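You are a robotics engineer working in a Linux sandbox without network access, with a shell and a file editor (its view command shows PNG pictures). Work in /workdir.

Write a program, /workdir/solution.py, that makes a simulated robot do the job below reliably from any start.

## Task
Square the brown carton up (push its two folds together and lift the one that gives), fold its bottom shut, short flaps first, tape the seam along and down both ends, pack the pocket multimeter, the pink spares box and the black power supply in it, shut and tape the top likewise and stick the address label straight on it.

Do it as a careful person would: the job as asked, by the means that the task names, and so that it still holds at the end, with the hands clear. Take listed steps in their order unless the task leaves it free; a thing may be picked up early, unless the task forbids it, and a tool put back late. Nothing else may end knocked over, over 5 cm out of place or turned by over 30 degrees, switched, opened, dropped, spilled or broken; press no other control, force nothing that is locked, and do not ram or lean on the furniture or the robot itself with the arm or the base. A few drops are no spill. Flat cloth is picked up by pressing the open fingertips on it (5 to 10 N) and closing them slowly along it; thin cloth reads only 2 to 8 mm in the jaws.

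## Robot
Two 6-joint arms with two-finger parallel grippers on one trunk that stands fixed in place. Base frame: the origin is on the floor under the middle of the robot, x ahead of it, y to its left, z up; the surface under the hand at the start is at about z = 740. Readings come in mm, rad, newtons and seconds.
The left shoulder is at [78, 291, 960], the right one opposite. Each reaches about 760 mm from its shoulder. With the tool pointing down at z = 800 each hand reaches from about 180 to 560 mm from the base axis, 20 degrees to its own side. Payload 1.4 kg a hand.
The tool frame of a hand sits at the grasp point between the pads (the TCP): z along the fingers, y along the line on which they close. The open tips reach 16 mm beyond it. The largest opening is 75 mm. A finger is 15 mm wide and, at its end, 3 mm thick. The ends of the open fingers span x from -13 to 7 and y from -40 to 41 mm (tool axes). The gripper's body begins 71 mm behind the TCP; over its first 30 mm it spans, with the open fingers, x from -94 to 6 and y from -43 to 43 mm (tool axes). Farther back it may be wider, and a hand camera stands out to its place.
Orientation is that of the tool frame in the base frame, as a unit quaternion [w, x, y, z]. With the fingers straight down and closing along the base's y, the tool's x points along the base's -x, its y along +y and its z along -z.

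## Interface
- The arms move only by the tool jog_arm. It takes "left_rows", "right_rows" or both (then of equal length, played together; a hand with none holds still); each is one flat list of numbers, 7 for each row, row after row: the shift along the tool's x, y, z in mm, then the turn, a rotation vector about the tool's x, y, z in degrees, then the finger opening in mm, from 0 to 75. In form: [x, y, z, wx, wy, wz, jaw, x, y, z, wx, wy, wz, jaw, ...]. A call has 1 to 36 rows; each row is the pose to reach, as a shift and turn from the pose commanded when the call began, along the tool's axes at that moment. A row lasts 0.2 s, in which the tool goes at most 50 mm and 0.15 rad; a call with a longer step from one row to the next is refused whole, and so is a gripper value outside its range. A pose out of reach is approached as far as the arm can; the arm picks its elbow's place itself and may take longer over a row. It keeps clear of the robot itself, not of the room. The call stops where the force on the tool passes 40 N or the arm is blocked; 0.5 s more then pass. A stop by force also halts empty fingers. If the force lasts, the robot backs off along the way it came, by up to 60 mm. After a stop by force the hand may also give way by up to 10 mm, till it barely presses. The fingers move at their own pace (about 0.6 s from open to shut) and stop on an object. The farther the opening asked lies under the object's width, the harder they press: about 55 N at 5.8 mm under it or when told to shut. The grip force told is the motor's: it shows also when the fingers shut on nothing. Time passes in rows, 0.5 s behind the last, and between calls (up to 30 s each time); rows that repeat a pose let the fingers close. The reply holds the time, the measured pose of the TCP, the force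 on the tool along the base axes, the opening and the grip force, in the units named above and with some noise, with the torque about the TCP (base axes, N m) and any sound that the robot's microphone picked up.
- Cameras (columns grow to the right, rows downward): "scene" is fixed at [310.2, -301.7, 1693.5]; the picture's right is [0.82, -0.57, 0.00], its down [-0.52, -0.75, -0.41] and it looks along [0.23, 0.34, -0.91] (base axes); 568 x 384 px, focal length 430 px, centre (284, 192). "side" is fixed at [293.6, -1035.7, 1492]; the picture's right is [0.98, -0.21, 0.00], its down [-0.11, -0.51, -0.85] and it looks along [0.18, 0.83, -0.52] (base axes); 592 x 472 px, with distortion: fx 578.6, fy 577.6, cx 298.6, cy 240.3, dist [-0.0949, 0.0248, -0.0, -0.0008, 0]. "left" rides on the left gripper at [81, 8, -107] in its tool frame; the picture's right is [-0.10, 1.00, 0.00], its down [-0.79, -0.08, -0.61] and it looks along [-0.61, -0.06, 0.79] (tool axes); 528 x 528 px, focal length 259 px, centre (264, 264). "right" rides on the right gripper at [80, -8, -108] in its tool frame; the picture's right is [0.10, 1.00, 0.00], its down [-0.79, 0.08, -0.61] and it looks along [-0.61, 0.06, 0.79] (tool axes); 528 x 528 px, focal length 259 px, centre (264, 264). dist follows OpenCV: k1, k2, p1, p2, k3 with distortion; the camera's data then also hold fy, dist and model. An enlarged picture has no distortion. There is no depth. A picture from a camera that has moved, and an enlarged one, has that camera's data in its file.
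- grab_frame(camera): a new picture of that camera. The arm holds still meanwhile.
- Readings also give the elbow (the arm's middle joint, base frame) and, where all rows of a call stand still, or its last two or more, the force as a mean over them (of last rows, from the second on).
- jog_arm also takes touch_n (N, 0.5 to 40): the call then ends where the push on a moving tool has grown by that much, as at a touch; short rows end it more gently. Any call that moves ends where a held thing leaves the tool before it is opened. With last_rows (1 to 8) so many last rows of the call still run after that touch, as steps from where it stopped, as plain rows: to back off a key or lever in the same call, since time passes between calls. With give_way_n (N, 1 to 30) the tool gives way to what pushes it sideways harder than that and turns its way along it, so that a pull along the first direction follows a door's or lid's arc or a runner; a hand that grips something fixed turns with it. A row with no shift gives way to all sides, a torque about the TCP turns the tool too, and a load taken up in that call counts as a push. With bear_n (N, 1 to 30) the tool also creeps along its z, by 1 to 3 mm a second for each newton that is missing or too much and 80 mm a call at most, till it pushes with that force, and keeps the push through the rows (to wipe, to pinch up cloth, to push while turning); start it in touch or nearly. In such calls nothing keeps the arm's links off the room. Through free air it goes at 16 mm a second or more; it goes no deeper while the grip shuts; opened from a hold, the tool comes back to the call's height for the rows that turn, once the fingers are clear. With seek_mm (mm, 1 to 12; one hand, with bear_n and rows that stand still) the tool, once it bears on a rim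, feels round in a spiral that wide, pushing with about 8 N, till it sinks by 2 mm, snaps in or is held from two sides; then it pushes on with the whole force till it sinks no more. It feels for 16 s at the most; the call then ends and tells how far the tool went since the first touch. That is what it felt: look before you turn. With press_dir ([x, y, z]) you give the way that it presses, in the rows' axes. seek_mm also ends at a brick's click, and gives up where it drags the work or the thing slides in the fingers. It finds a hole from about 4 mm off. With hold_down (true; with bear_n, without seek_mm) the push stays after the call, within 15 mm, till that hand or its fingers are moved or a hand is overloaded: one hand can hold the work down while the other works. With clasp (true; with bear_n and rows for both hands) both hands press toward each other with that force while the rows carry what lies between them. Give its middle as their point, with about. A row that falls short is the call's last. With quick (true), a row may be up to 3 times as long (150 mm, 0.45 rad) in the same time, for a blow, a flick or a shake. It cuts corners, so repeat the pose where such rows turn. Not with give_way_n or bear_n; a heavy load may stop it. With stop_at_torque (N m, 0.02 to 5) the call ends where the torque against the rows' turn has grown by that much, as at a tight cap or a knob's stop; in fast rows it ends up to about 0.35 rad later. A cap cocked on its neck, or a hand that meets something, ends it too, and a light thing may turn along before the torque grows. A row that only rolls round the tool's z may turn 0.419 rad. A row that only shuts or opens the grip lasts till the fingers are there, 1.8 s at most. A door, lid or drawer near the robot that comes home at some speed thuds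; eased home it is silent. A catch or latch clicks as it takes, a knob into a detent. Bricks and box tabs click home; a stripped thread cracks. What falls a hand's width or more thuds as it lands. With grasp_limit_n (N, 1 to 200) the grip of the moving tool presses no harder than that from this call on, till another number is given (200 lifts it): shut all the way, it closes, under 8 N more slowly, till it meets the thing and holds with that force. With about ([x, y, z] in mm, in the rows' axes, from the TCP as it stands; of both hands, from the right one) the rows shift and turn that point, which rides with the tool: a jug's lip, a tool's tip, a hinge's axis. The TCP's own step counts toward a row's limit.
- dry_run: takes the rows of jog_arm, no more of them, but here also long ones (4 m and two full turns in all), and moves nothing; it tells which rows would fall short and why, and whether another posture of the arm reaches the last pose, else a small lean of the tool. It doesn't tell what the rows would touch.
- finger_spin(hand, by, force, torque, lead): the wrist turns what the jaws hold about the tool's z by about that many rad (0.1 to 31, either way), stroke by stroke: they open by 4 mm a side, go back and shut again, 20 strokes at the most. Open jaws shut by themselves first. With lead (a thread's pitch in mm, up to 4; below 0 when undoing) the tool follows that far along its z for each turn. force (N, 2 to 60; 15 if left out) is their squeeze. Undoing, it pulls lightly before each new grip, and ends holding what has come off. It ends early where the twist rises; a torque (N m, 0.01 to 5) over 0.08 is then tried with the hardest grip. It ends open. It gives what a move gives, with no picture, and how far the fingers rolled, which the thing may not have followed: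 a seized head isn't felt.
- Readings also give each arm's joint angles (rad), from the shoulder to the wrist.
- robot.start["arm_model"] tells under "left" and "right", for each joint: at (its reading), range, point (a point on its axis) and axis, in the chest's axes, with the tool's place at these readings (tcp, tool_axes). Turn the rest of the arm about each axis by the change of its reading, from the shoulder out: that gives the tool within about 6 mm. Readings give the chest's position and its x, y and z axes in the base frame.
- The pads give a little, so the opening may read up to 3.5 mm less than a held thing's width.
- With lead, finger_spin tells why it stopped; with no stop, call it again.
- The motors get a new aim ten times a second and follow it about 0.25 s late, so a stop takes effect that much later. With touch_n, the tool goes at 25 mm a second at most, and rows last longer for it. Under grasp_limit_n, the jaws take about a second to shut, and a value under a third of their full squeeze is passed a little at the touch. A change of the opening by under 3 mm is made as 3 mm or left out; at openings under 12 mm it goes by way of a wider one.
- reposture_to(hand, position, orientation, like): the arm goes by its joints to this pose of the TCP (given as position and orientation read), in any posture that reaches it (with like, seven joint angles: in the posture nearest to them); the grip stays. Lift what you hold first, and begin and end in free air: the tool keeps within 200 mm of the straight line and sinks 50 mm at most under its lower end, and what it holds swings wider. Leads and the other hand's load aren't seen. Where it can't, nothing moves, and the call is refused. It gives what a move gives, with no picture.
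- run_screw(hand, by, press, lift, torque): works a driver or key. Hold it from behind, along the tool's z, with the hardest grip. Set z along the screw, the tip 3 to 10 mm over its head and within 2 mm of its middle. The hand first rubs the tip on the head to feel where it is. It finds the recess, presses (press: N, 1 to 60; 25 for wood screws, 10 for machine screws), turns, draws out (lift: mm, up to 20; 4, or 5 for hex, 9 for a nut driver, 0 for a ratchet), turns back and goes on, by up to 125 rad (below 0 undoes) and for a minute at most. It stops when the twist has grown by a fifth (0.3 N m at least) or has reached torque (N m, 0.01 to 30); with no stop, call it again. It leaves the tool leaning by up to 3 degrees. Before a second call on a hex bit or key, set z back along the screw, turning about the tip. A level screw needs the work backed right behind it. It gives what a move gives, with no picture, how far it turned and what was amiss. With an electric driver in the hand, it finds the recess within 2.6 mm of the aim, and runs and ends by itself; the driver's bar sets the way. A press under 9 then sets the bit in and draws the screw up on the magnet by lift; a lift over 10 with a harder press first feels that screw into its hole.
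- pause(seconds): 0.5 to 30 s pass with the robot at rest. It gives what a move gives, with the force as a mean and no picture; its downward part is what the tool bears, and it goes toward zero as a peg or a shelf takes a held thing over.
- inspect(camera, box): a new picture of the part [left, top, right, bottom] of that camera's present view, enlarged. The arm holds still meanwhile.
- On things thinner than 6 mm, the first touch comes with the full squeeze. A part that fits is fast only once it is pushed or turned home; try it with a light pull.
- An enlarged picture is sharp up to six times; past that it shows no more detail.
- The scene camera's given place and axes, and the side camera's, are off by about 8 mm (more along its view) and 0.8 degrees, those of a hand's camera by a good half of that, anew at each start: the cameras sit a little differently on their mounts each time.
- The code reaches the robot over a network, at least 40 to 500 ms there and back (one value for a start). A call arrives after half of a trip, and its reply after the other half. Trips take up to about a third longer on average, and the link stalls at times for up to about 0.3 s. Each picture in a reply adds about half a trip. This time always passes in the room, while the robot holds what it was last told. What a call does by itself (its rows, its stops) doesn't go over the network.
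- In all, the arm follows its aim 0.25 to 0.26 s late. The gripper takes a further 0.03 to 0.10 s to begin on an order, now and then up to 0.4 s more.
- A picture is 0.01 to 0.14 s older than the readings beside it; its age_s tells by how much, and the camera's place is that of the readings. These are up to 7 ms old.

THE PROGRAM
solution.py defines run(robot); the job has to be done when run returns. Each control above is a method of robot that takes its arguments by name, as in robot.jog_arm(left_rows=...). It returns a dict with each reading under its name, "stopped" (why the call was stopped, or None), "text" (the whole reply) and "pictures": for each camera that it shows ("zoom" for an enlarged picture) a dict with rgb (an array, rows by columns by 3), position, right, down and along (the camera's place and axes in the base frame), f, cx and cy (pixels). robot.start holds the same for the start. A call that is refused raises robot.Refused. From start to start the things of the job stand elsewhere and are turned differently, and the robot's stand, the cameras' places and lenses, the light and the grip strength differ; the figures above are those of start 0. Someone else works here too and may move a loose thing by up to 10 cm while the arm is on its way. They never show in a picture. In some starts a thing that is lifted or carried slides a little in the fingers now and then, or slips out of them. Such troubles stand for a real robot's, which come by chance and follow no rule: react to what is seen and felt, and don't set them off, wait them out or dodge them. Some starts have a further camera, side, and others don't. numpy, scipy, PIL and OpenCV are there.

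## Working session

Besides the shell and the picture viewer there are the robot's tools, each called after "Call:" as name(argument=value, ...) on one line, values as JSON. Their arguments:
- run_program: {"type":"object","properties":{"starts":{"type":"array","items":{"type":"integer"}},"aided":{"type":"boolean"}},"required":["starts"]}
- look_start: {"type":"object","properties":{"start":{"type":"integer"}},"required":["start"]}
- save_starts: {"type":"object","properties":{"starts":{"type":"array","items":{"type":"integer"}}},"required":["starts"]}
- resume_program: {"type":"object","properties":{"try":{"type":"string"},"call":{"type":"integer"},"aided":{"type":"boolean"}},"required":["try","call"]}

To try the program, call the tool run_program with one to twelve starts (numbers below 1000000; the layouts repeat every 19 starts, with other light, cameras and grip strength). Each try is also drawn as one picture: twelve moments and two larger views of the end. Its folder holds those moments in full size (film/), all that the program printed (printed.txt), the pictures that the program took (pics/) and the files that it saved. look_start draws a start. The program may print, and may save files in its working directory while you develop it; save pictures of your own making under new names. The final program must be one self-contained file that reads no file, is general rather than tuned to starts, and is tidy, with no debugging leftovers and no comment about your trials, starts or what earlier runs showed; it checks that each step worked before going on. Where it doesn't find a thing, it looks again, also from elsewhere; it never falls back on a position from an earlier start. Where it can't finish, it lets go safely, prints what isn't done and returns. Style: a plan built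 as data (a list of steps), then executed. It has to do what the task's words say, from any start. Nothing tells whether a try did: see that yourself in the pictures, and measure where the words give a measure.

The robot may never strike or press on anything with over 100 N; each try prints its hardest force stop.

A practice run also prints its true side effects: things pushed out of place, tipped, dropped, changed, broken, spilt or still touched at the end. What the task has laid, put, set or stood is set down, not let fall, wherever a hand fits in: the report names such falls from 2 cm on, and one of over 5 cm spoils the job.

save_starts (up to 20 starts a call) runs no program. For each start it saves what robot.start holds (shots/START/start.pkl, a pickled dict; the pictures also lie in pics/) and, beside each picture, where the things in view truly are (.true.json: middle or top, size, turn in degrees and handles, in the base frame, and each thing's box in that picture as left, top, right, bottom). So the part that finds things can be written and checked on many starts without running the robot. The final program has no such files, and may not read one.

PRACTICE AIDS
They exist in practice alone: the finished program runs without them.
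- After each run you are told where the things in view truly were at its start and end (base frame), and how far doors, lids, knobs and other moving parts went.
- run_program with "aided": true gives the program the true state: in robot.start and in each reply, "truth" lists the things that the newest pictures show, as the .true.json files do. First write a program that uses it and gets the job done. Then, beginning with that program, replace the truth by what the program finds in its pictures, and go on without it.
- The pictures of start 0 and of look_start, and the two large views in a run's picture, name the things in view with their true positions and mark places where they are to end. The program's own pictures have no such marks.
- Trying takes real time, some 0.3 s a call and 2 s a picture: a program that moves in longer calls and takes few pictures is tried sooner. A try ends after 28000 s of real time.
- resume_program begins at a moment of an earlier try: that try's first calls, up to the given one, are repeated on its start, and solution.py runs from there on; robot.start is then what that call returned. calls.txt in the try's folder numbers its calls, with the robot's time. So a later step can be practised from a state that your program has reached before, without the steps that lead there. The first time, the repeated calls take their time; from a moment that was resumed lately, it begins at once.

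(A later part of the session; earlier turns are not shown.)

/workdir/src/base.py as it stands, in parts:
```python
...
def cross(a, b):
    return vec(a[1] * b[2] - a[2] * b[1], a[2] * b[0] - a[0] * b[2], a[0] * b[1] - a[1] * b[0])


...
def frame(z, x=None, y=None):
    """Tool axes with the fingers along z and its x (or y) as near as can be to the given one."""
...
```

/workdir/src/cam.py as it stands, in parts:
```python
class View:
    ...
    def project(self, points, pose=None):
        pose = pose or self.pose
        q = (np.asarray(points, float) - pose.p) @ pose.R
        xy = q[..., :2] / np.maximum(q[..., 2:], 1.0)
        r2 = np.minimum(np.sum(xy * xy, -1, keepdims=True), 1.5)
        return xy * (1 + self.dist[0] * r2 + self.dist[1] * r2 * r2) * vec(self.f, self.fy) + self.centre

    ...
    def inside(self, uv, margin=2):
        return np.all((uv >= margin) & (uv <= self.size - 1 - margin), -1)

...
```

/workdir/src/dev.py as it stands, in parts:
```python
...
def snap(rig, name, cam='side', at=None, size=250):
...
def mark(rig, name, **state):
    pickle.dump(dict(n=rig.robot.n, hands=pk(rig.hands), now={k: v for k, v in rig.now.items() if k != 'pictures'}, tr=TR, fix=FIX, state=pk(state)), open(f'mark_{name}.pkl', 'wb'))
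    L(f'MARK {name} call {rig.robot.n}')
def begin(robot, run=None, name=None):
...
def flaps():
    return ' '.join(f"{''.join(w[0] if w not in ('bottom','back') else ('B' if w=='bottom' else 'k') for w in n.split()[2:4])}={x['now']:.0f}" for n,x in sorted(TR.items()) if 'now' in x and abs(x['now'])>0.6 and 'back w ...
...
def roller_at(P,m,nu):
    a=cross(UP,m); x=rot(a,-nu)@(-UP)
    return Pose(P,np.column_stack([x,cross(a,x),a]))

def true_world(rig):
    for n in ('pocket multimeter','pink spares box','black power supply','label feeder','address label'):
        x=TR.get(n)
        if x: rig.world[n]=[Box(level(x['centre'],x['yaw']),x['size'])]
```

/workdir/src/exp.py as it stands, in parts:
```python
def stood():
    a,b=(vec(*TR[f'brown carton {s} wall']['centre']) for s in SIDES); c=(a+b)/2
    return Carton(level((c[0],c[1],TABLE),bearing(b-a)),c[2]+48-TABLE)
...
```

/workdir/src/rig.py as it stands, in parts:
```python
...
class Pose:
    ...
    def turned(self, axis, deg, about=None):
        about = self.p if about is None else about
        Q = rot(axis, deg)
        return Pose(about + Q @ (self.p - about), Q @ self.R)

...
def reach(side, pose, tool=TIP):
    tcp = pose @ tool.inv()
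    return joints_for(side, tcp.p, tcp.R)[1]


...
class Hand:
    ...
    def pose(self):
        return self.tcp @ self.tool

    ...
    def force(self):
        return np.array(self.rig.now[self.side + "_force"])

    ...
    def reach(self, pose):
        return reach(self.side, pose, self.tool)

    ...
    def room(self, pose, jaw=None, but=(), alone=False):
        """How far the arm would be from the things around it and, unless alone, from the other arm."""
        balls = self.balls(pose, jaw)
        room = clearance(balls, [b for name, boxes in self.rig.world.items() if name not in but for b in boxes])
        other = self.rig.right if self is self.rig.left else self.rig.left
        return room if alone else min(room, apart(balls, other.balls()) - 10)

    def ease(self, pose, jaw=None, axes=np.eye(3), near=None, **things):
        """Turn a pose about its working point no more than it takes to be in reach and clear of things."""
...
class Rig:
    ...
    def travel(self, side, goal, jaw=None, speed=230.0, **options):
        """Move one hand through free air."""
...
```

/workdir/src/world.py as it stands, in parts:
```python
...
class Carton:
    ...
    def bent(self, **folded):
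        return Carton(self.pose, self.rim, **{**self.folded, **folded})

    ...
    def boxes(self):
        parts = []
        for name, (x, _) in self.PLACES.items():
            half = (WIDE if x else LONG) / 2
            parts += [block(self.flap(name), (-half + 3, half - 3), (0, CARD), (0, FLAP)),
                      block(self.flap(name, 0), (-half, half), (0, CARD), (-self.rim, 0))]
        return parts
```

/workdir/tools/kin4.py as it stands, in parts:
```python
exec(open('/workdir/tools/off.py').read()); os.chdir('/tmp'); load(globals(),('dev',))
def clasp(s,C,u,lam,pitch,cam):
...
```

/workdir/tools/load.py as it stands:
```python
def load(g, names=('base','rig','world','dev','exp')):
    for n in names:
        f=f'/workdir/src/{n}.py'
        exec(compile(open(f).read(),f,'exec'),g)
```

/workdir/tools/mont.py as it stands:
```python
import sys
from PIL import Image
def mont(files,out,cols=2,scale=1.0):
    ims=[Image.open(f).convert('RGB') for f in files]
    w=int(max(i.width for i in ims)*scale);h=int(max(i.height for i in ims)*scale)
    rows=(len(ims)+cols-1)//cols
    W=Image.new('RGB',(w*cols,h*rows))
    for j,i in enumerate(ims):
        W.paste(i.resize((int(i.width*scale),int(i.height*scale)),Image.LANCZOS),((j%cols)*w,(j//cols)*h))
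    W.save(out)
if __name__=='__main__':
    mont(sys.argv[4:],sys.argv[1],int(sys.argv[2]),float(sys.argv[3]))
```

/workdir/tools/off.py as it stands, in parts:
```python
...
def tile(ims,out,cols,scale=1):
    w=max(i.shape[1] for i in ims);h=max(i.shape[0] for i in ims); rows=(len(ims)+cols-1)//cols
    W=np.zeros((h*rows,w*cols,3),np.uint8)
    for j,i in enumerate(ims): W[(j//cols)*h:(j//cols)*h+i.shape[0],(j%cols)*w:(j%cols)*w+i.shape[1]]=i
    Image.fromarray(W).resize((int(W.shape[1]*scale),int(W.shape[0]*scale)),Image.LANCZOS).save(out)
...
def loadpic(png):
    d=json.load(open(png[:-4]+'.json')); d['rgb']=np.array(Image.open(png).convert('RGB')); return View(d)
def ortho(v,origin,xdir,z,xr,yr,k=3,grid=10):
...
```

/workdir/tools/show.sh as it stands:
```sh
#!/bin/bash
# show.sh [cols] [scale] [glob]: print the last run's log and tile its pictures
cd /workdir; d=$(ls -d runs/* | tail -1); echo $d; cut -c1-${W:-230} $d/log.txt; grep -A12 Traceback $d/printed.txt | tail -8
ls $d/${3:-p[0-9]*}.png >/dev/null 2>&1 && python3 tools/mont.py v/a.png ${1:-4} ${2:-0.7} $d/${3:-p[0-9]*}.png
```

```bash
cd /workdir && tools/show.sh 3 0.9
```

```text
runs/036_start10
touch roller [121.    6.5 -36.9] felt [ 2.1  0.5 -2.3] F [-0.  -0.1 -5.4] [] kB=90 kt=1 fB=90 lB=96 lw=87 rB=90 [351.0, -143.0, 864.0] -64.0 90
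press roller [115.8   4.7 -37.4] felt [-11.   -1.1  -3.6] F [ 6.4  0.8 -3. ] [] kB=90 kt=1 fB=90 lB=96 lw=87 rB=90 [351.0, -143.0, 864.0] -64.0 90
up-10 roller [114.7   2.5 -13.2] felt [-5.4 -0.2 -0.2] F [ 4.8 -1.7 -5.1] [] kB=90 kt=1 fB=90 lB=96 lw=87 rB=90 [351.0, -143.0, 864.0] -64.0 90
up10 roller [109.3   4.7  12.4] felt [-4.5  0.  -2.4] F [ 4.5 -0.4 -3.5] [] kB=90 kt=1 fB=90 lB=96 lw=87 rB=91 [351.0, -143.0, 864.0] -64.0 90
up22 roller [ 69.4 -11.9  27.5] felt [-1.3  1.9 -1.3] F [ 2.1  1.6 -3.1] [] kB=90 kt=1 fB=90 lB=96 lw=87 rB=91 [351.0, -143.0, 864.0] -64.0 90
up34 roller [ 68.7 -11.1  39.6] felt [1.8 2.8 1.6] F [ 0.3 -0.7 -5. ] [] kB=90 kt=1 fB=90 lB=96 lw=87 rB=91 [351.0, -143.0, 864.0] -64.0 90
over roller [77.8  0.8 42.4] felt [3.4 4.6 2.5] F [ 1.2  1.7 -3.2] [] kB=90 kt=1 fB=90 lB=96 lw=87 rB=91 [351.0, -143.0, 864.0] -64.0 90
down roller [88.5 -9.2 13.1] felt [-3.1 -1.2 -6.3] F [-0.2 -0.8 -1. ] ['rip'] kB=90 kt=1 fB=90 lB=96 lw=87 rB=91 [351.0, -143.0, 864.0] -64.0 90
top50 roller [ 51.1 -13.8   9.6] felt [ 2.8  4.7 -0.6] F [1.7 1.3 2.3] ['rip, rip'] kB=90 kt=1 fB=90 lB=96 lw=87 rB=91 [351.0, -143.0, 864.0] -64.0 90
top10 roller [ 14.8 -16.2   8.6] felt [ 0.1  0.1 -5.2] F [1.4 0.9 2.4] ['rip'] kB=90 kt=1 fB=90 lB=96 lw=87 rB=91 [351.0, -143.0, 864.0] -64.0 90
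room 49.955444172939806
MARK top call 103
left off roller [ 14.8 -16.3   8.7] felt [ 0.6 -0.5 -6. ] F [0.5 0.2 1.8] [] kB=90 kt=1 fB=90 lB=96 lw=87 rB=91 [351.0, -143.0, 864.0] -64.0 90
left away roller [ 14.8 -16.3   8.7] felt [ 0.6 -0.5 -6. ] F [0.4 0.2 1.9] [] kB=90 kt=1 fB=90 lB=96 lw=87 rB=91 [351.0, -143.0, 864.0] -64.0 90
MARK free call 107
```

View /workdir/v/a.png

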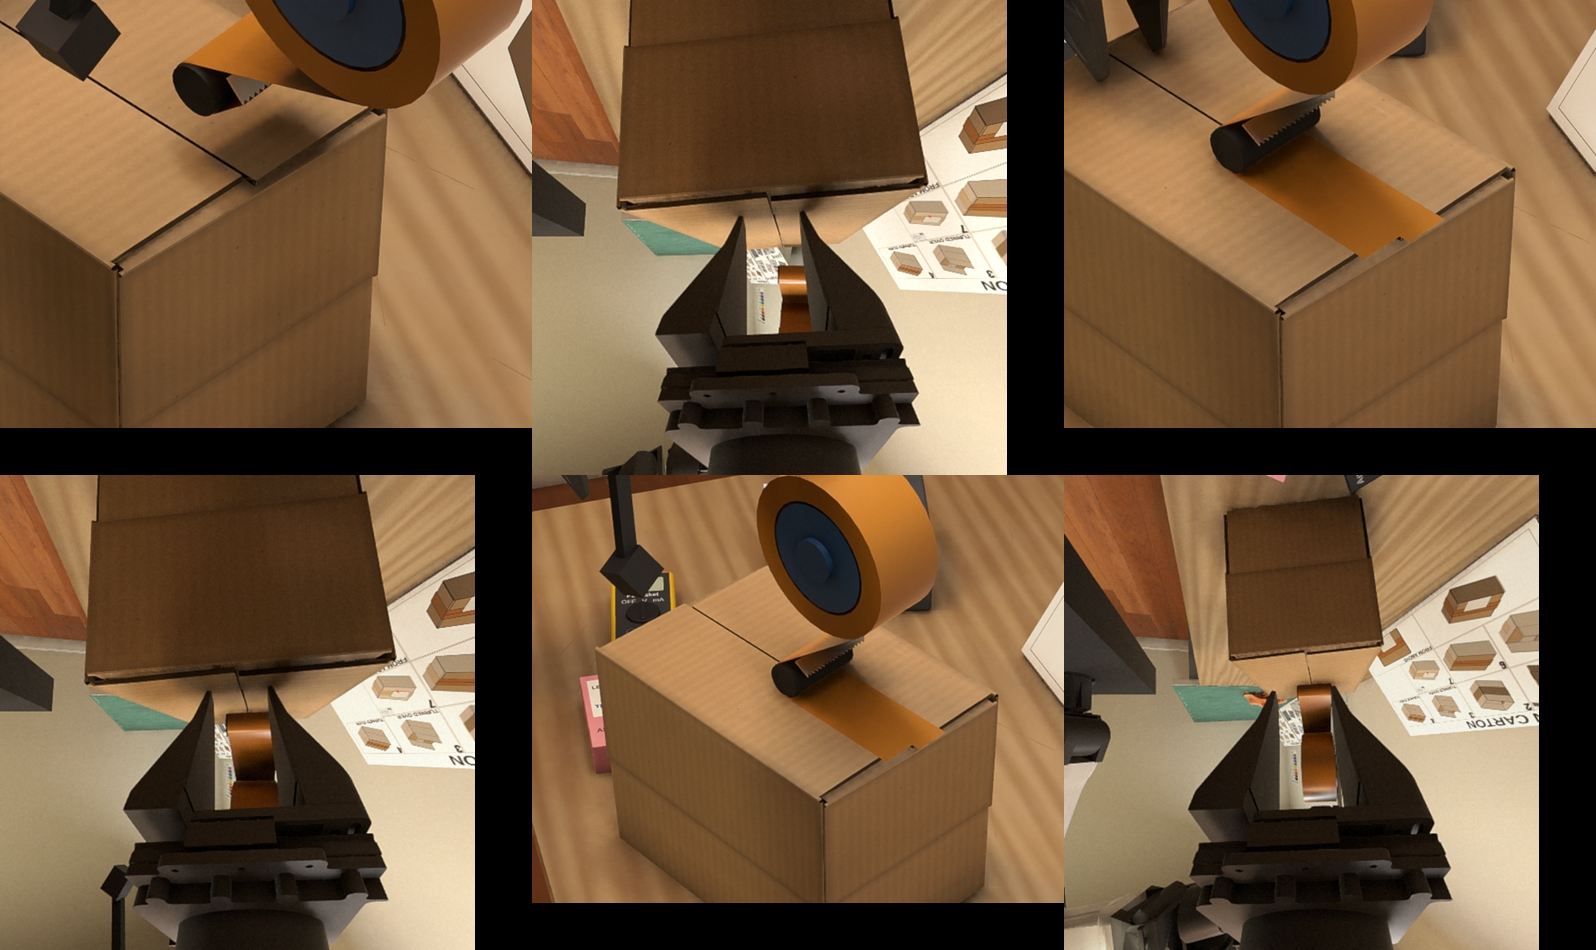

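```bash
cd /workdir
cat > solution.py <<'E'
import sys; sys.path.insert(0,'/workdir/tools')
from load import load; load(globals())
def run(robot):
    rig,S=begin(robot,'036','free'); true_world(rig); l,r=rig.left,rig.right
    box=stood().bent(left=90,right=90,near=90,far=90); u,t=box.pose.R[:,0],box.pose.R[:,1]
    def key(x,z,nu,n,F,y=-8): return {'right':roller_at(box.at(x,y,z),-u,nu),'right_push':n*F}
    def tell(tag):
        c=TR['brown carton']; L(tag,'roller',box.pose.inv()@r.pose.p-UP*box.rim,'F',r.force@box.pose.R,[x[7:] for x in rig.now['text'].splitlines() if 'heard' in x.lower()],flaps(),box.pose.inv()@c['centre'],c['yaw'],c['tilt'],'room',round(r.room(r.goal)),round(r.reach(r.goal),2))
    rig.world['carton']=box.boxes()
    g=Pose(box.at(-230,170,60),frame(u*0.7-t*0.6-UP*0.55,x=-UP)); g=l.ease(g,75); rig.travel('left',g,75); del rig.world['carton']
    for x,nu in ((-30,-20),(-65,-30),(-90,-38),(-108,-44)):
        rig.go(key(x,12,nu,-UP,9),speed=30); tell(f'top{x}')
    snap(rig,'end','side',box.at(-80,0,-20),150); snap(rig,'end','left')
    mark(rig,'end',box=box)
    rig.go(key(-122,10,-48,-UP+u*0.2,5),speed=30); tell('edge')
    rig.go(key(-130,-5,-50,-UP+u*0.5,3),speed=30); tell('corner')
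    rig.go(key(-126,-25,-52,-UP+u*0.7,3),speed=30); tell('leg1'); snap(rig,'leg','left')
    rig.go(key(-124,-50,-54,-UP+u*0.7,3),speed=30); tell('leg2'); snap(rig,'leg','left'); snap(rig,'leg','side',box.at(-80,0,-20),150)
    mark(rig,'leg',box=box)
E
python3 tools/fake.py
```

```text
fake ok
```

Call:
resume_program(try="036_start10", call=107, aided=true)

```text
start 10: the program ran to its end; ended at 342 s after 14 calls; force stops 0; side effects: ship gun is still touched; picture: runs/037_start10/film.png
truly, at the start (base frame, mm): brown carton middle [430.0, -145.0, 742.0], turned -79.0 degrees; pocket multimeter middle [382.0, 202.0, 754.0], turned -12.0 degrees; brown carton inside top [389.0, -154.0, 818.0], turned -79.0 degrees; pink spares box middle [331.0, 70.0, 754.0], turned -5.0 degrees; black power supply middle [424.0, 75.0, 755.0], turned 140.0 degrees; address label middle [557.0, 225.0, 815.0], turned -106.0 degrees; brown carton left bottom flap middle [343.0, -127.0, 748.0], turned to 0.0 degrees (shut 90.0, open 0.0); brown carton front bottom flap middle [346.0, -162.0, 742.0], turned to 0.0 degrees (shut 90.0, open 0.0); brown carton left wall middle [423.0, -111.0, 748.0], turned to 2.0 degrees (shut 90.0, open 0.0); brown carton left top flap middle [504.0, -95.0, 748.0], turned to 0.0 degrees (shut 90.0, open 0.0); brown carton front top flap middle [515.0, -129.0, 742.0], turned to 0.0 degrees (shut 90.0, open 0.0); brown carton back bottom flap middle [374.0, -309.0, 751.0], turned to 0.0 degrees (shut 90.0, open 0.0); brown carton back wall middle [459.0, -293.0, 751.0], turned to 178.0 degrees (shut 90.0, open 0.0); label feeder middle [582.0, 218.0, 777.0], turned -106.0 degrees; brown carton right bottom flap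 middle [385.0, -343.0, 744.0], turned to -0.0 degrees (shut 90.0, open 0.0); brown carton right wall middle [466.0, -327.0, 744.0], turned to 2.0 degrees (shut 90.0, open 0.0)
truly, at the end (base frame, mm): brown carton middle [351.0, -143.0, 864.0], turned -64.0 degrees; pocket multimeter middle [382.0, 202.0, 754.0], turned -12.0 degrees; brown carton inside top [420.0, -110.0, 906.0], turned -64.0 degrees; pink spares box middle [331.0, 70.0, 754.0], turned -5.0 degrees; black power supply middle [425.0, 77.0, 755.0], turned 140.0 degrees; address label middle [557.0, 225.0, 815.0], turned -106.0 degrees; blue tape gun middle [320.0, 47.0, 1019.0], turned -63.0 degrees; brown carton left wall middle [373.0, -12.0, 864.0], turned to 87.4 degrees (shut 90.0, open 0.0); brown carton left bottom flap middle [388.0, -47.0, 904.0], turned to 95.9 degrees (shut 90.0, open 0.0); label feeder middle [582.0, 218.0, 777.0], turned -106.0 degrees; brown carton front bottom flap middle [386.0, -126.0, 912.0], turned to 90.5 degrees (shut 90.0, open 0.0); brown carton left top flap middle [373.0, -12.0, 782.0], turned to -0.0 degrees (shut 90.0, open 0.0); brown carton back bottom flap middle [458.0, -98.0, 912.0], turned to 90.3 degrees (shut 90.0, open 0.0); brown carton back wall middle [492.0, -82.0, 864.0], turned to 92.6 degrees (shut 90.0, open 0.0); brown carton back top flap middle [492.0, -82.0, 778.0], turned to 0.9 degrees (shut 90.0, open 0.0); brown carton right bottom flap middle [455.0, -178.0, 907.0], turned to 91.3 degrees (shut 90.0, open 0.0)
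truly, parts that move: brown carton left bottom flap turns from 90 (shut) to 0 (open) degrees: 0 at the start, 0 to 95.9 on the way, 95.9 at the end; brown carton front bottom flap turns from 90 (shut) to 0 (open) degrees: 0 at the start, 0 to 90.5 on the way, 90.5 at the end; brown carton left wall turns from 90 (shut) to 0 (open) degrees: 2 at the start, 2 to 87.4 on the way, 87.4 at the end; brown carton left top flap turns from 90 (shut) to 0 (open) degrees: 0 at the start, 0 to 0 on the way, -0 at the end; brown carton front top flap turns from 90 (shut) to 0 (open) degrees: 0 at the start, 0 to 0.5 on the way, 0.4 at the end; brown carton back bottom flap turns from 90 (shut) to 0 (open) degrees: 0 at the start, 0 to 90.4 on the way, 90.3 at the end; brown carton back wall turns from 90 (shut) to 0 (open) degrees: 178 at the start, 92.6 to 178 on the way, 92.6 at the end; brown carton right bottom flap turns from 90 (shut) to 0 (open) degrees: -0 at the start, -0 to 91.3 on the way, 91.3 at the end
```

```bash
cd /workdir && tools/show.sh 3 0.9
```

```text
runs/037_start10
top-30 roller [-20.  -13.6   7.9] F [ 1.4 -0.1  6.2] ['rip, rip, rip'] kB=90 kt=1 fB=90 lB=96 lw=87 rB=91 [ -3.7 -77.2 124. ] -64.0 90 room 172 0.89
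top-65 roller [-54.3 -13.4  10.2] F [ 2.  -1.5  3.9] ['rip'] kB=90 kt=1 fB=90 lB=96 lw=87 rB=91 [ -3.7 -77.2 124. ] -64.0 90 room 162 0.84
top-90 roller [-77.9 -14.6  12.1] F [ 2.5 -1.   3.9] ['rip, rip'] kB=90 kt=1 fB=90 lB=96 lw=87 rB=91 [ -3.7 -77.2 124. ] -64.0 90 room 127 0.68
top-108 roller [-96.  -13.9  12.8] F [ 2.5 -0.6  4.4] ['rip'] kB=90 kt=1 fB=90 lB=96 lw=87 rB=91 [ -3.7 -77.2 124. ] -64.0 90 room 100 0.58
MARK end call 114
edge roller [-107.3  -15.1   14.4] F [ 3.3 -1.4  0.3] [] kB=90 kt=1 fB=90 lB=96 lw=87 rB=91 [ -3.7 -77.2 124. ] -64.0 90 room 79 0.53
corner roller [-106.4  -12.6   13.4] F [ 0.1 -0.6  4.3] [] kB=90 kt=1 fB=90 lB=96 lw=87 rB=91 [ -3.7 -77.2 124. ] -64.0 90 room 74 0.5
leg1 roller [-86.9 -17.4  11.1] F [-0.4  0.8  8.5] ['rip'] kB=90 kt=1 fB=90 lB=96 lw=87 rB=91 [ -3.7 -77.2 124. ] -64.0 90 room 86 0.49
leg2 roller [-76.3 -20.7   2.1] F [ 0.4  0.2 10. ] [] kB=90 kt=1 fB=90 lB=96 lw=87 rB=91 [ -3.7 -77.2 124. ] -64.0 90 room 86 0.48
MARK leg call 121
```

View /workdir/v/a.png

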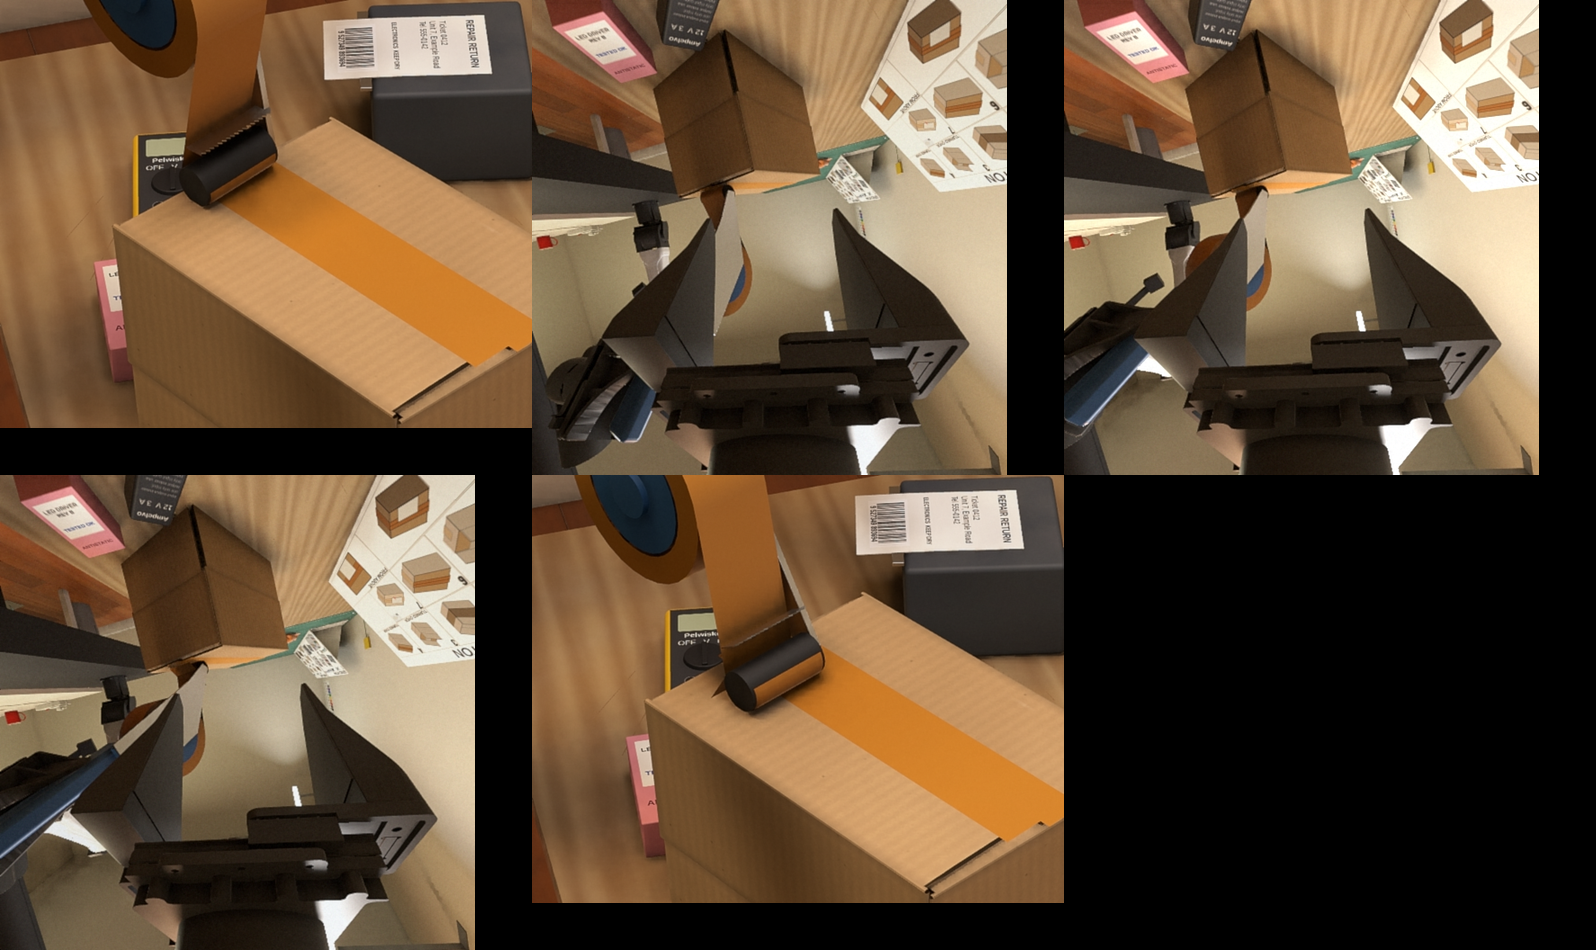

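```bash
cd /workdir
cat > solution.py <<'E'
import sys; sys.path.insert(0,'/workdir/tools')
from load import load; load(globals())
def run(robot):
    rig,S=begin(robot,'037','end'); true_world(rig); l,r=rig.left,rig.right
    box=stood().bent(left=90,right=90,near=90,far=90); u,t=box.pose.R[:,0],box.pose.R[:,1]
    def key(x,z,nu,n,F,y=-12): return {'right':roller_at(box.at(x,y,z),-u,nu),'right_push':n*F}
    def tell(tag):
        c=TR['brown carton']; L(tag,'roller',box.pose.inv()@r.pose.p-UP*box.rim,'F',r.force@box.pose.R,[x[7:] for x in rig.now['text'].splitlines() if 'heard' in x.lower()],box.pose.inv()@c['centre'],c['yaw'],c['tilt'],'room',round(r.room(r.goal)),round(r.reach(r.goal),2))
    def look(n): snap(rig,n,'left',box.at(-113,0,-15),90)
    rig.go({'left':(l.goal+t*30-UP*10).turned(cross(l.goal.R[:,2],UP),14)},speed=80)
    rig.go(key(-125,12,-44,-UP,6,-8),key(-145,10,-44,-UP,2),speed=30); tell('off')
    rig.go(key(-140,-8,-44,u,0),speed=30); tell('corner'); look('corner')
    rig.go(key(-125,-15,-44,u,0.5),speed=30); tell('in')
    rig.go(key(-122,-32,-44,u,1),speed=30); tell('leg1'); look('leg1')
    rig.go(key(-120,-52,-44,u,1.5),speed=30); tell('leg2'); look('leg2')
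    mark(rig,'leg',box=box)
    for nu in (-36,-28,-20,-10):
        rig.go(key(-120,-55,nu,u,1.5),speed=30); tell(f'nu{nu}')
    look('tilt')
    rig.go(key(-160,-55,-10,u,0),speed=30); tell('away'); look('away')
    rig.go(key(-190,20,-10,u,0),speed=50); tell('away'); look('away')
E
python3 tools/fake.py
```

```text
LOW ROOM left call 1 row 2 -0.11 [501.  196.1 969.9] [  -5.3   47.2   58.    94.4   19.6 -118.1] [207, 10, 36]
fake ok
```

Call:
resume_program(try="037_start10", call=114, aided=true)

```text
start 10: the program ran to its end; ended at 362 s after 24 calls; force stops 0; side effects: ship gun is still touched; picture: runs/038_start10/film.png
truly, at the start (base frame, mm): brown carton middle [430.0, -145.0, 742.0], turned -79.0 degrees; pocket multimeter middle [382.0, 202.0, 754.0], turned -12.0 degrees; brown carton inside top [389.0, -154.0, 818.0], turned -79.0 degrees; pink spares box middle [331.0, 70.0, 754.0], turned -5.0 degrees; black power supply middle [424.0, 75.0, 755.0], turned 140.0 degrees; address label middle [557.0, 225.0, 815.0], turned -106.0 degrees; brown carton left bottom flap middle [343.0, -127.0, 748.0], turned to 0.0 degrees (shut 90.0, open 0.0); brown carton front bottom flap middle [346.0, -162.0, 742.0], turned to 0.0 degrees (shut 90.0, open 0.0); brown carton left wall middle [423.0, -111.0, 748.0], turned to 2.0 degrees (shut 90.0, open 0.0); brown carton left top flap middle [504.0, -95.0, 748.0], turned to 0.0 degrees (shut 90.0, open 0.0); brown carton front top flap middle [515.0, -129.0, 742.0], turned to 0.0 degrees (shut 90.0, open 0.0); brown carton back bottom flap middle [374.0, -309.0, 751.0], turned to 0.0 degrees (shut 90.0, open 0.0); brown carton back wall middle [459.0, -293.0, 751.0],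 turned to 178.0 degrees (shut 90.0, open 0.0); label feeder middle [582.0, 218.0, 777.0], turned -106.0 degrees; brown carton right bottom flap middle [385.0, -343.0, 744.0], turned to -0.0 degrees (shut 90.0, open 0.0); brown carton right wall middle [466.0, -327.0, 744.0], turned to 2.0 degrees (shut 90.0, open 0.0)
truly, at the end (base frame, mm): brown carton middle [372.0, -183.0, 864.0], turned -60.0 degrees; pocket multimeter middle [382.0, 202.0, 754.0], turned -12.0 degrees; brown carton inside top [439.0, -145.0, 906.0], turned -60.0 degrees; pink spares box middle [331.0, 70.0, 754.0], turned -5.0 degrees; black power supply middle [425.0, 77.0, 755.0], turned 140.0 degrees; address label middle [557.0, 225.0, 815.0], turned -106.0 degrees; blue tape gun middle [335.0, 38.0, 1083.0], turned -27.0 degrees; label feeder middle [582.0, 218.0, 777.0], turned -106.0 degrees; brown carton left wall middle [385.0, -50.0, 864.0], turned to 87.4 degrees (shut 90.0, open 0.0); brown carton left bottom flap middle [403.0, -84.0, 904.0], turned to 95.6 degrees (shut 90.0, open 0.0); brown carton back wall middle [509.0, -113.0, 864.0], turned to 92.6 degrees (shut 90.0, open 0.0); brown carton left top flap middle [385.0, -50.0, 782.0], turned to -0.0 degrees (shut 90.0, open 0.0); brown carton back bottom flap middle [476.0, -131.0, 912.0], turned to 90.3 degrees (shut 90.0, open 0.0); brown carton front bottom flap middle [405.0, -164.0, 912.0], turned to 90.4 degrees (shut 90.0, open 0.0); brown carton back top flap middle [508.0, -113.0, 778.0], turned to 0.9 degrees (shut 90.0, open 0.0); brown carton right bottom flap middle [478.0, -211.0, 907.0], turned to 91.1 degrees (shut 90.0, open 0.0)
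truly, parts that move: brown carton left bottom flap turns from 90 (shut) to 0 (open) degrees: 0 at the start, 0 to 95.9 on the way, 95.6 at the end; brown carton front bottom flap turns from 90 (shut) to 0 (open) degrees: 0 at the start, 0 to 90.5 on the way, 90.4 at the end; brown carton left wall turns from 90 (shut) to 0 (open) degrees: 2 at the start, 2 to 87.4 on the way, 87.4 at the end; brown carton left top flap turns from 90 (shut) to 0 (open) degrees: 0 at the start, 0 to 0 on the way, -0 at the end; brown carton front top flap turns from 90 (shut) to 0 (open) degrees: 0 at the start, 0 to 0.4 on the way, 0.3 at the end; brown carton back bottom flap turns from 90 (shut) to 0 (open) degrees: 0 at the start, 0 to 90.3 on the way, 90.3 at the end; brown carton back wall turns from 90 (shut) to 0 (open) degrees: 178 at the start, 92.6 to 178 on the way, 92.6 at the end; brown carton right bottom flap turns from 90 (shut) to 0 (open) degrees: -0 at the start, -0 to 91.3 on the way, 91.1 at the end
```

```bash
cd /workdir && tools/show.sh 3 0.9
```

```text
runs/038_start10
   !! call 115 None ['left hand out of reach, approached as far as the arm can: row 3 (row 3: joint 4 at its end (1 is at the shoulder); short by 6.0 mm and 0.035 rad)']
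off roller [-149.2  -11.2    6.2] F [ 3.1 -1.5 -5.3] [] [ -6.8 -76.8 124. ] -64.0 90 room 82 0.52
corner roller [-141.8  -11.1   -7.3] F [-0.8  0.4 -4.2] [] [ -6.8 -76.8 124. ] -64.0 90 room 88 0.52
in roller [-123.3  -12.6  -13.7] F [-0.5  0.3 -4.6] [] [ -5.9 -77.2 124. ] -64.0 90 room 103 0.55
leg1 roller [-116.9  -14.   -28.9] F [ 0.2 -0.9 -3.2] [] [  1.2 -78.5 124. ] -63.0 90 room 104 0.55
leg2 roller [-110.4  -15.6  -47.7] F [-0.7 -1.2 -2.5] [] [  9.7 -79.3 124. ] -62.0 90 room 86 0.56
MARK leg call 126
nu-36 roller [-108.2  -15.2  -50.8] F [-2.9  1.2 -4.8] [] [ 13.3 -78.8 124. ] -62.0 90 room 83 0.63
nu-28 roller [-107.9  -13.6  -52.4] F [-2.9  2.1 -4.2] [] [ 19.1 -78.3 124. ] -61.0 90 room 83 0.72
nu-20 roller [-108.6  -12.1  -52.9] F [-2.5  1.5 -4.1] [] [ 27.2 -77.8 124. ] -61.0 90 room 83 0.8
nu-10 roller [-109.7   -9.4  -51.8] F [-1.7  2.  -3.3] [] [ 41.5 -75.8 124. ] -60.0 90 room 83 0.73
away roller [-160.1  -10.7  -53.2] F [ 1.  -1.4 -4.7] ['snap'] [ 41.5 -75.8 124. ] -60.0 90 room 77 0.8
away roller [-190.9   -9.4   23.5] F [ 2.2 -1.3 -6.1] [] [ 41.5 -75.8 124. ] -60.0 90 room 137 0.8
```

View /workdir/v/a.png

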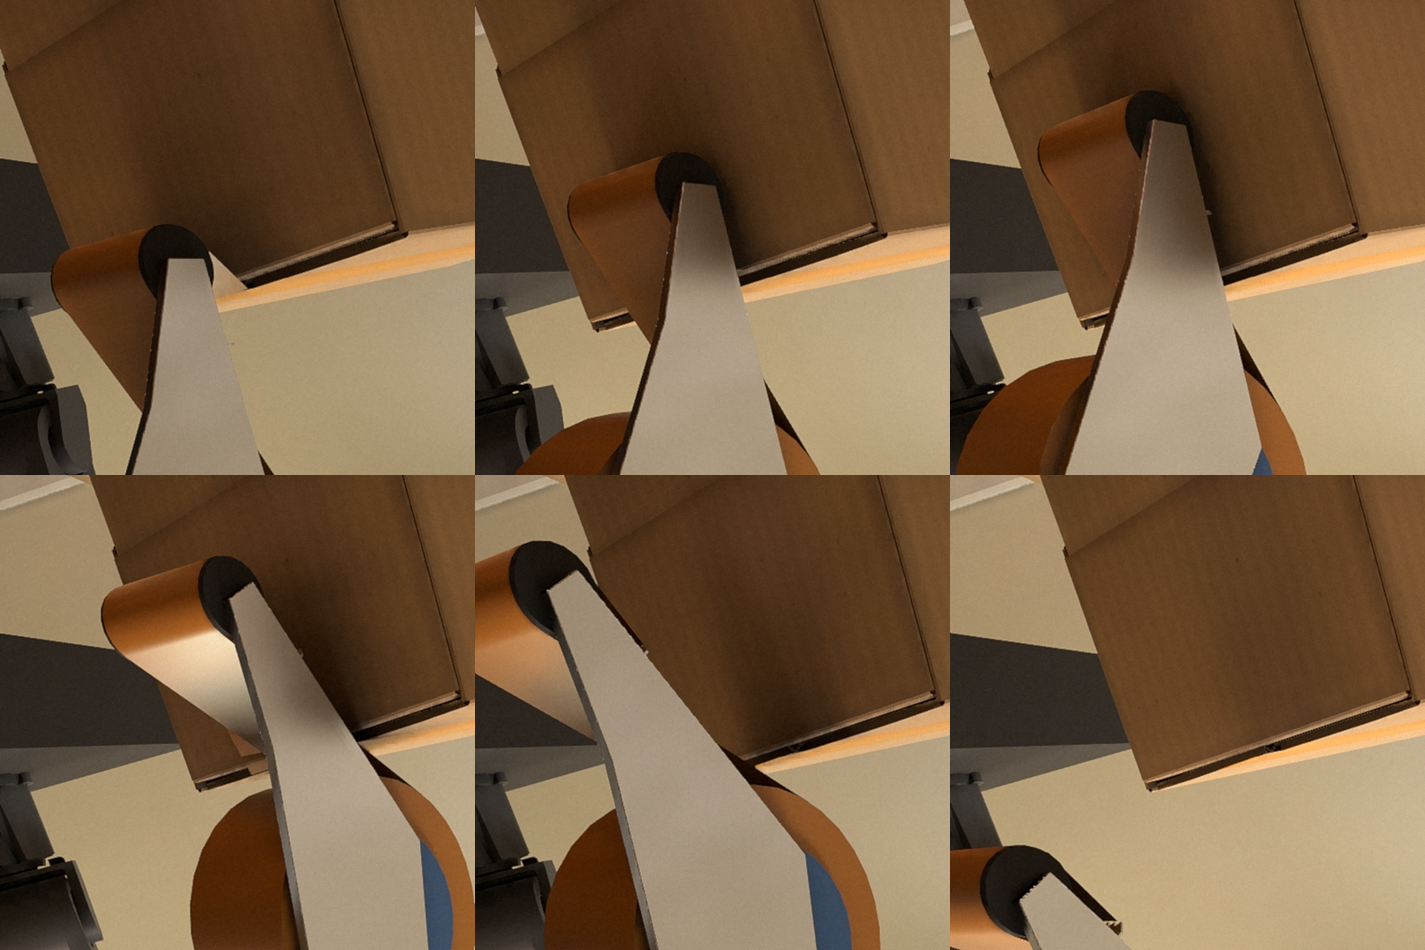

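```bash
cd /workdir
cat tools/off.py; cat tools/gun2.py | head -60
```

```text
import sys,glob,pickle,os; sys.path.insert(0,'/workdir/tools')
from load import load; load(globals(),('base','rig','cam'))
from PIL import Image
np.set_printoptions(precision=1, suppress=True, linewidth=200)
def loadview(png):
    d=pickle.load(open(png[:-4]+'.pkl','rb')); d['rgb']=np.array(Image.open(png).convert('RGB'))
    v=View(d); v.meta=d; return v
def draw(v,segs,pose=None,col=(0,255,0),im=None,k=1):
    if im is None: im=cv2.resize(v.rgb,None,fx=k,fy=k,interpolation=cv2.INTER_CUBIC).copy()
    for a,b in segs:
        P=np.linspace(a,b,8); uv=(v.project(P,pose)+.5)*k-.5
        if np.abs(uv).max()<2e4: cv2.polylines(im,[np.round(uv*16).astype(np.int32)],False,col,1,cv2.LINE_AA,4)
    return im
def tile(ims,out,cols,scale=1):
    w=max(i.shape[1] for i in ims);h=max(i.shape[0] for i in ims); rows=(len(ims)+cols-1)//cols
    W=np.zeros((h*rows,w*cols,3),np.uint8)
    for j,i in enumerate(ims): W[(j//cols)*h:(j//cols)*h+i.shape[0],(j%cols)*w:(j%cols)*w+i.shape[1]]=i
    Image.fromarray(W).resize((int(W.shape[1]*scale),int(W.shape[0]*scale)),Image.LANCZOS).save(out)
import json
def loadpic(png):
    d=json.load(open(png[:-4]+'.json')); d['rgb']=np.array(Image.open(png).convert('RGB')); return View(d)
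def ortho(v,origin,xdir,z,xr,yr,k=3,grid=10):
    xs=np.arange(xr[0],xr[1],1/k); ys=np.arange(yr[1],yr[0],-1/k)
    X,Y=np.meshgrid(xs,ys); yd=np.cross(UP,xdir)
    P=np.asarray(origin,float)+X[...,None]*xdir+Y[...,None]*yd; P[...,2]=z
    im=v.sample(v.project(P),v.rgb).copy()
    if grid:
        for x in range(int(np.ceil(xr[0]/grid))*grid,xr[1],grid):
            for y in range(int(np.ceil(yr[0]/grid))*grid,yr[1],grid):
                p=(int((x-xr[0])*k),int((yr[1]-y)*k)); cv2.circle(im,p,2 if x%50==0 and y%50==0 else 1,(0,255,0) if x or y else (255,0,0),-1)
    return im
exec(open('/workdir/tools/kin2.py').read().split('from multiprocessing')[0])
def blobs(v):
    im=v.soft
    m=((im[...,2]>im[...,0]+8)&(im[...,2]>im[...,1]+3)).astype(np.uint8)
    n,lab,stt,cen=cv2.connectedComponentsWithStats(m); out=[]
    for i in np.argsort(-stt[1:,4])[:8]+1:
        ys,xs=np.nonzero(lab==i)
        if len(xs)<60: continue
        P=v.on_level(np.c_[xs,ys],795.)
        if P[:,1].mean()>-300 or not 200<P[:,0].mean()<800: continue
        ev,E=np.linalg.eigh(np.cov(P[:,:2].T)); out.append((np.sqrt(ev),P.mean(0),E[:,1],stt[i]))
    return out
for s in range(19):
    tr={x['name']:x for x in json.load(open(f'shots/{s}/pics/000_side.true.json'))['things']}
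    for cam in ('scene','side'):
        tr.update({x['name']:x for x in json.load(open(f'shots/{s}/pics/000_{cam}.true.json'))['things']})
    line=f"{s} C{tr['brown carton inside']['top'][:2]} {tr['brown carton inside']['yaw']} F{tr.get('address label',{}).get('centre')} {tr.get('address label',{}).get('yaw')}"
    for cam in ('scene','side'):
        v=loadpic(f'shots/{s}/pics/000_{cam}.png'); B=blobs(v)
        hub=[b for b in B if 13<b[0][0]<21 and b[0][1]<22]; han=[b for b in B if b[0][1]>22 and b[0][0]<14]
        if hub and han:
            h=hub[0][1]; d=vec(*han[0][2],0); d*=np.sign(d@(h-han[0][1])); g=Pose((h[0],h[1],770),rot(UP,bearing(d)))
            line+=f"\n    {cam} hub {h[:2]} nose {bearing(d):.0f} room "+' '.join(f"{reach('right',g@grip(a,1)):.2f}" for a in (0,10,20,30))+f" roll {np.degrees(joints_for('right',(g@grip(0,1)).p,(g@grip(0,1)).R)[0][5]):.0f}"
        elif hub: line+=f"\n    {cam} hub {hub[0][1][:2]}"
    print(line)
```

```bash
cd /workdir && cat > /tmp/lay.py <<'E'
exec(open('/workdir/tools/off.py').read())
ims=[]
for s in range(19):
    v=loadpic(f'/workdir/shots/{s}/pics/000_scene.png')
    k=0.27
    im=ortho(v,vec(0,0,740),vec(0,-1,0),740,(-480,800),(50,1000),k,0)
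    xs=np.arange(-480,800,1/k); ys=np.arange(1000,50,-1/k); X,Y=np.meshgrid(xs,ys); P=np.stack([Y,-X,0*X+740],-1); im[~v.inside(v.project(P))]=0
    for x in range(200,900,200):
        for y in range(-600,500,200):
            cv2.circle(im,(int((-y+480)*k),int((1000-x)*k)),2,(255,0,0) if (x,y)==(400,0) else (0,255,0),-1)
    cv2.putText(im,str(s),(3,18),0,0.6,(255,255,0),2); ims.append(im)
tile(ims,'/workdir/v/a.png',5)
E
python3 /tmp/lay.py
```

```text
(no output)
```

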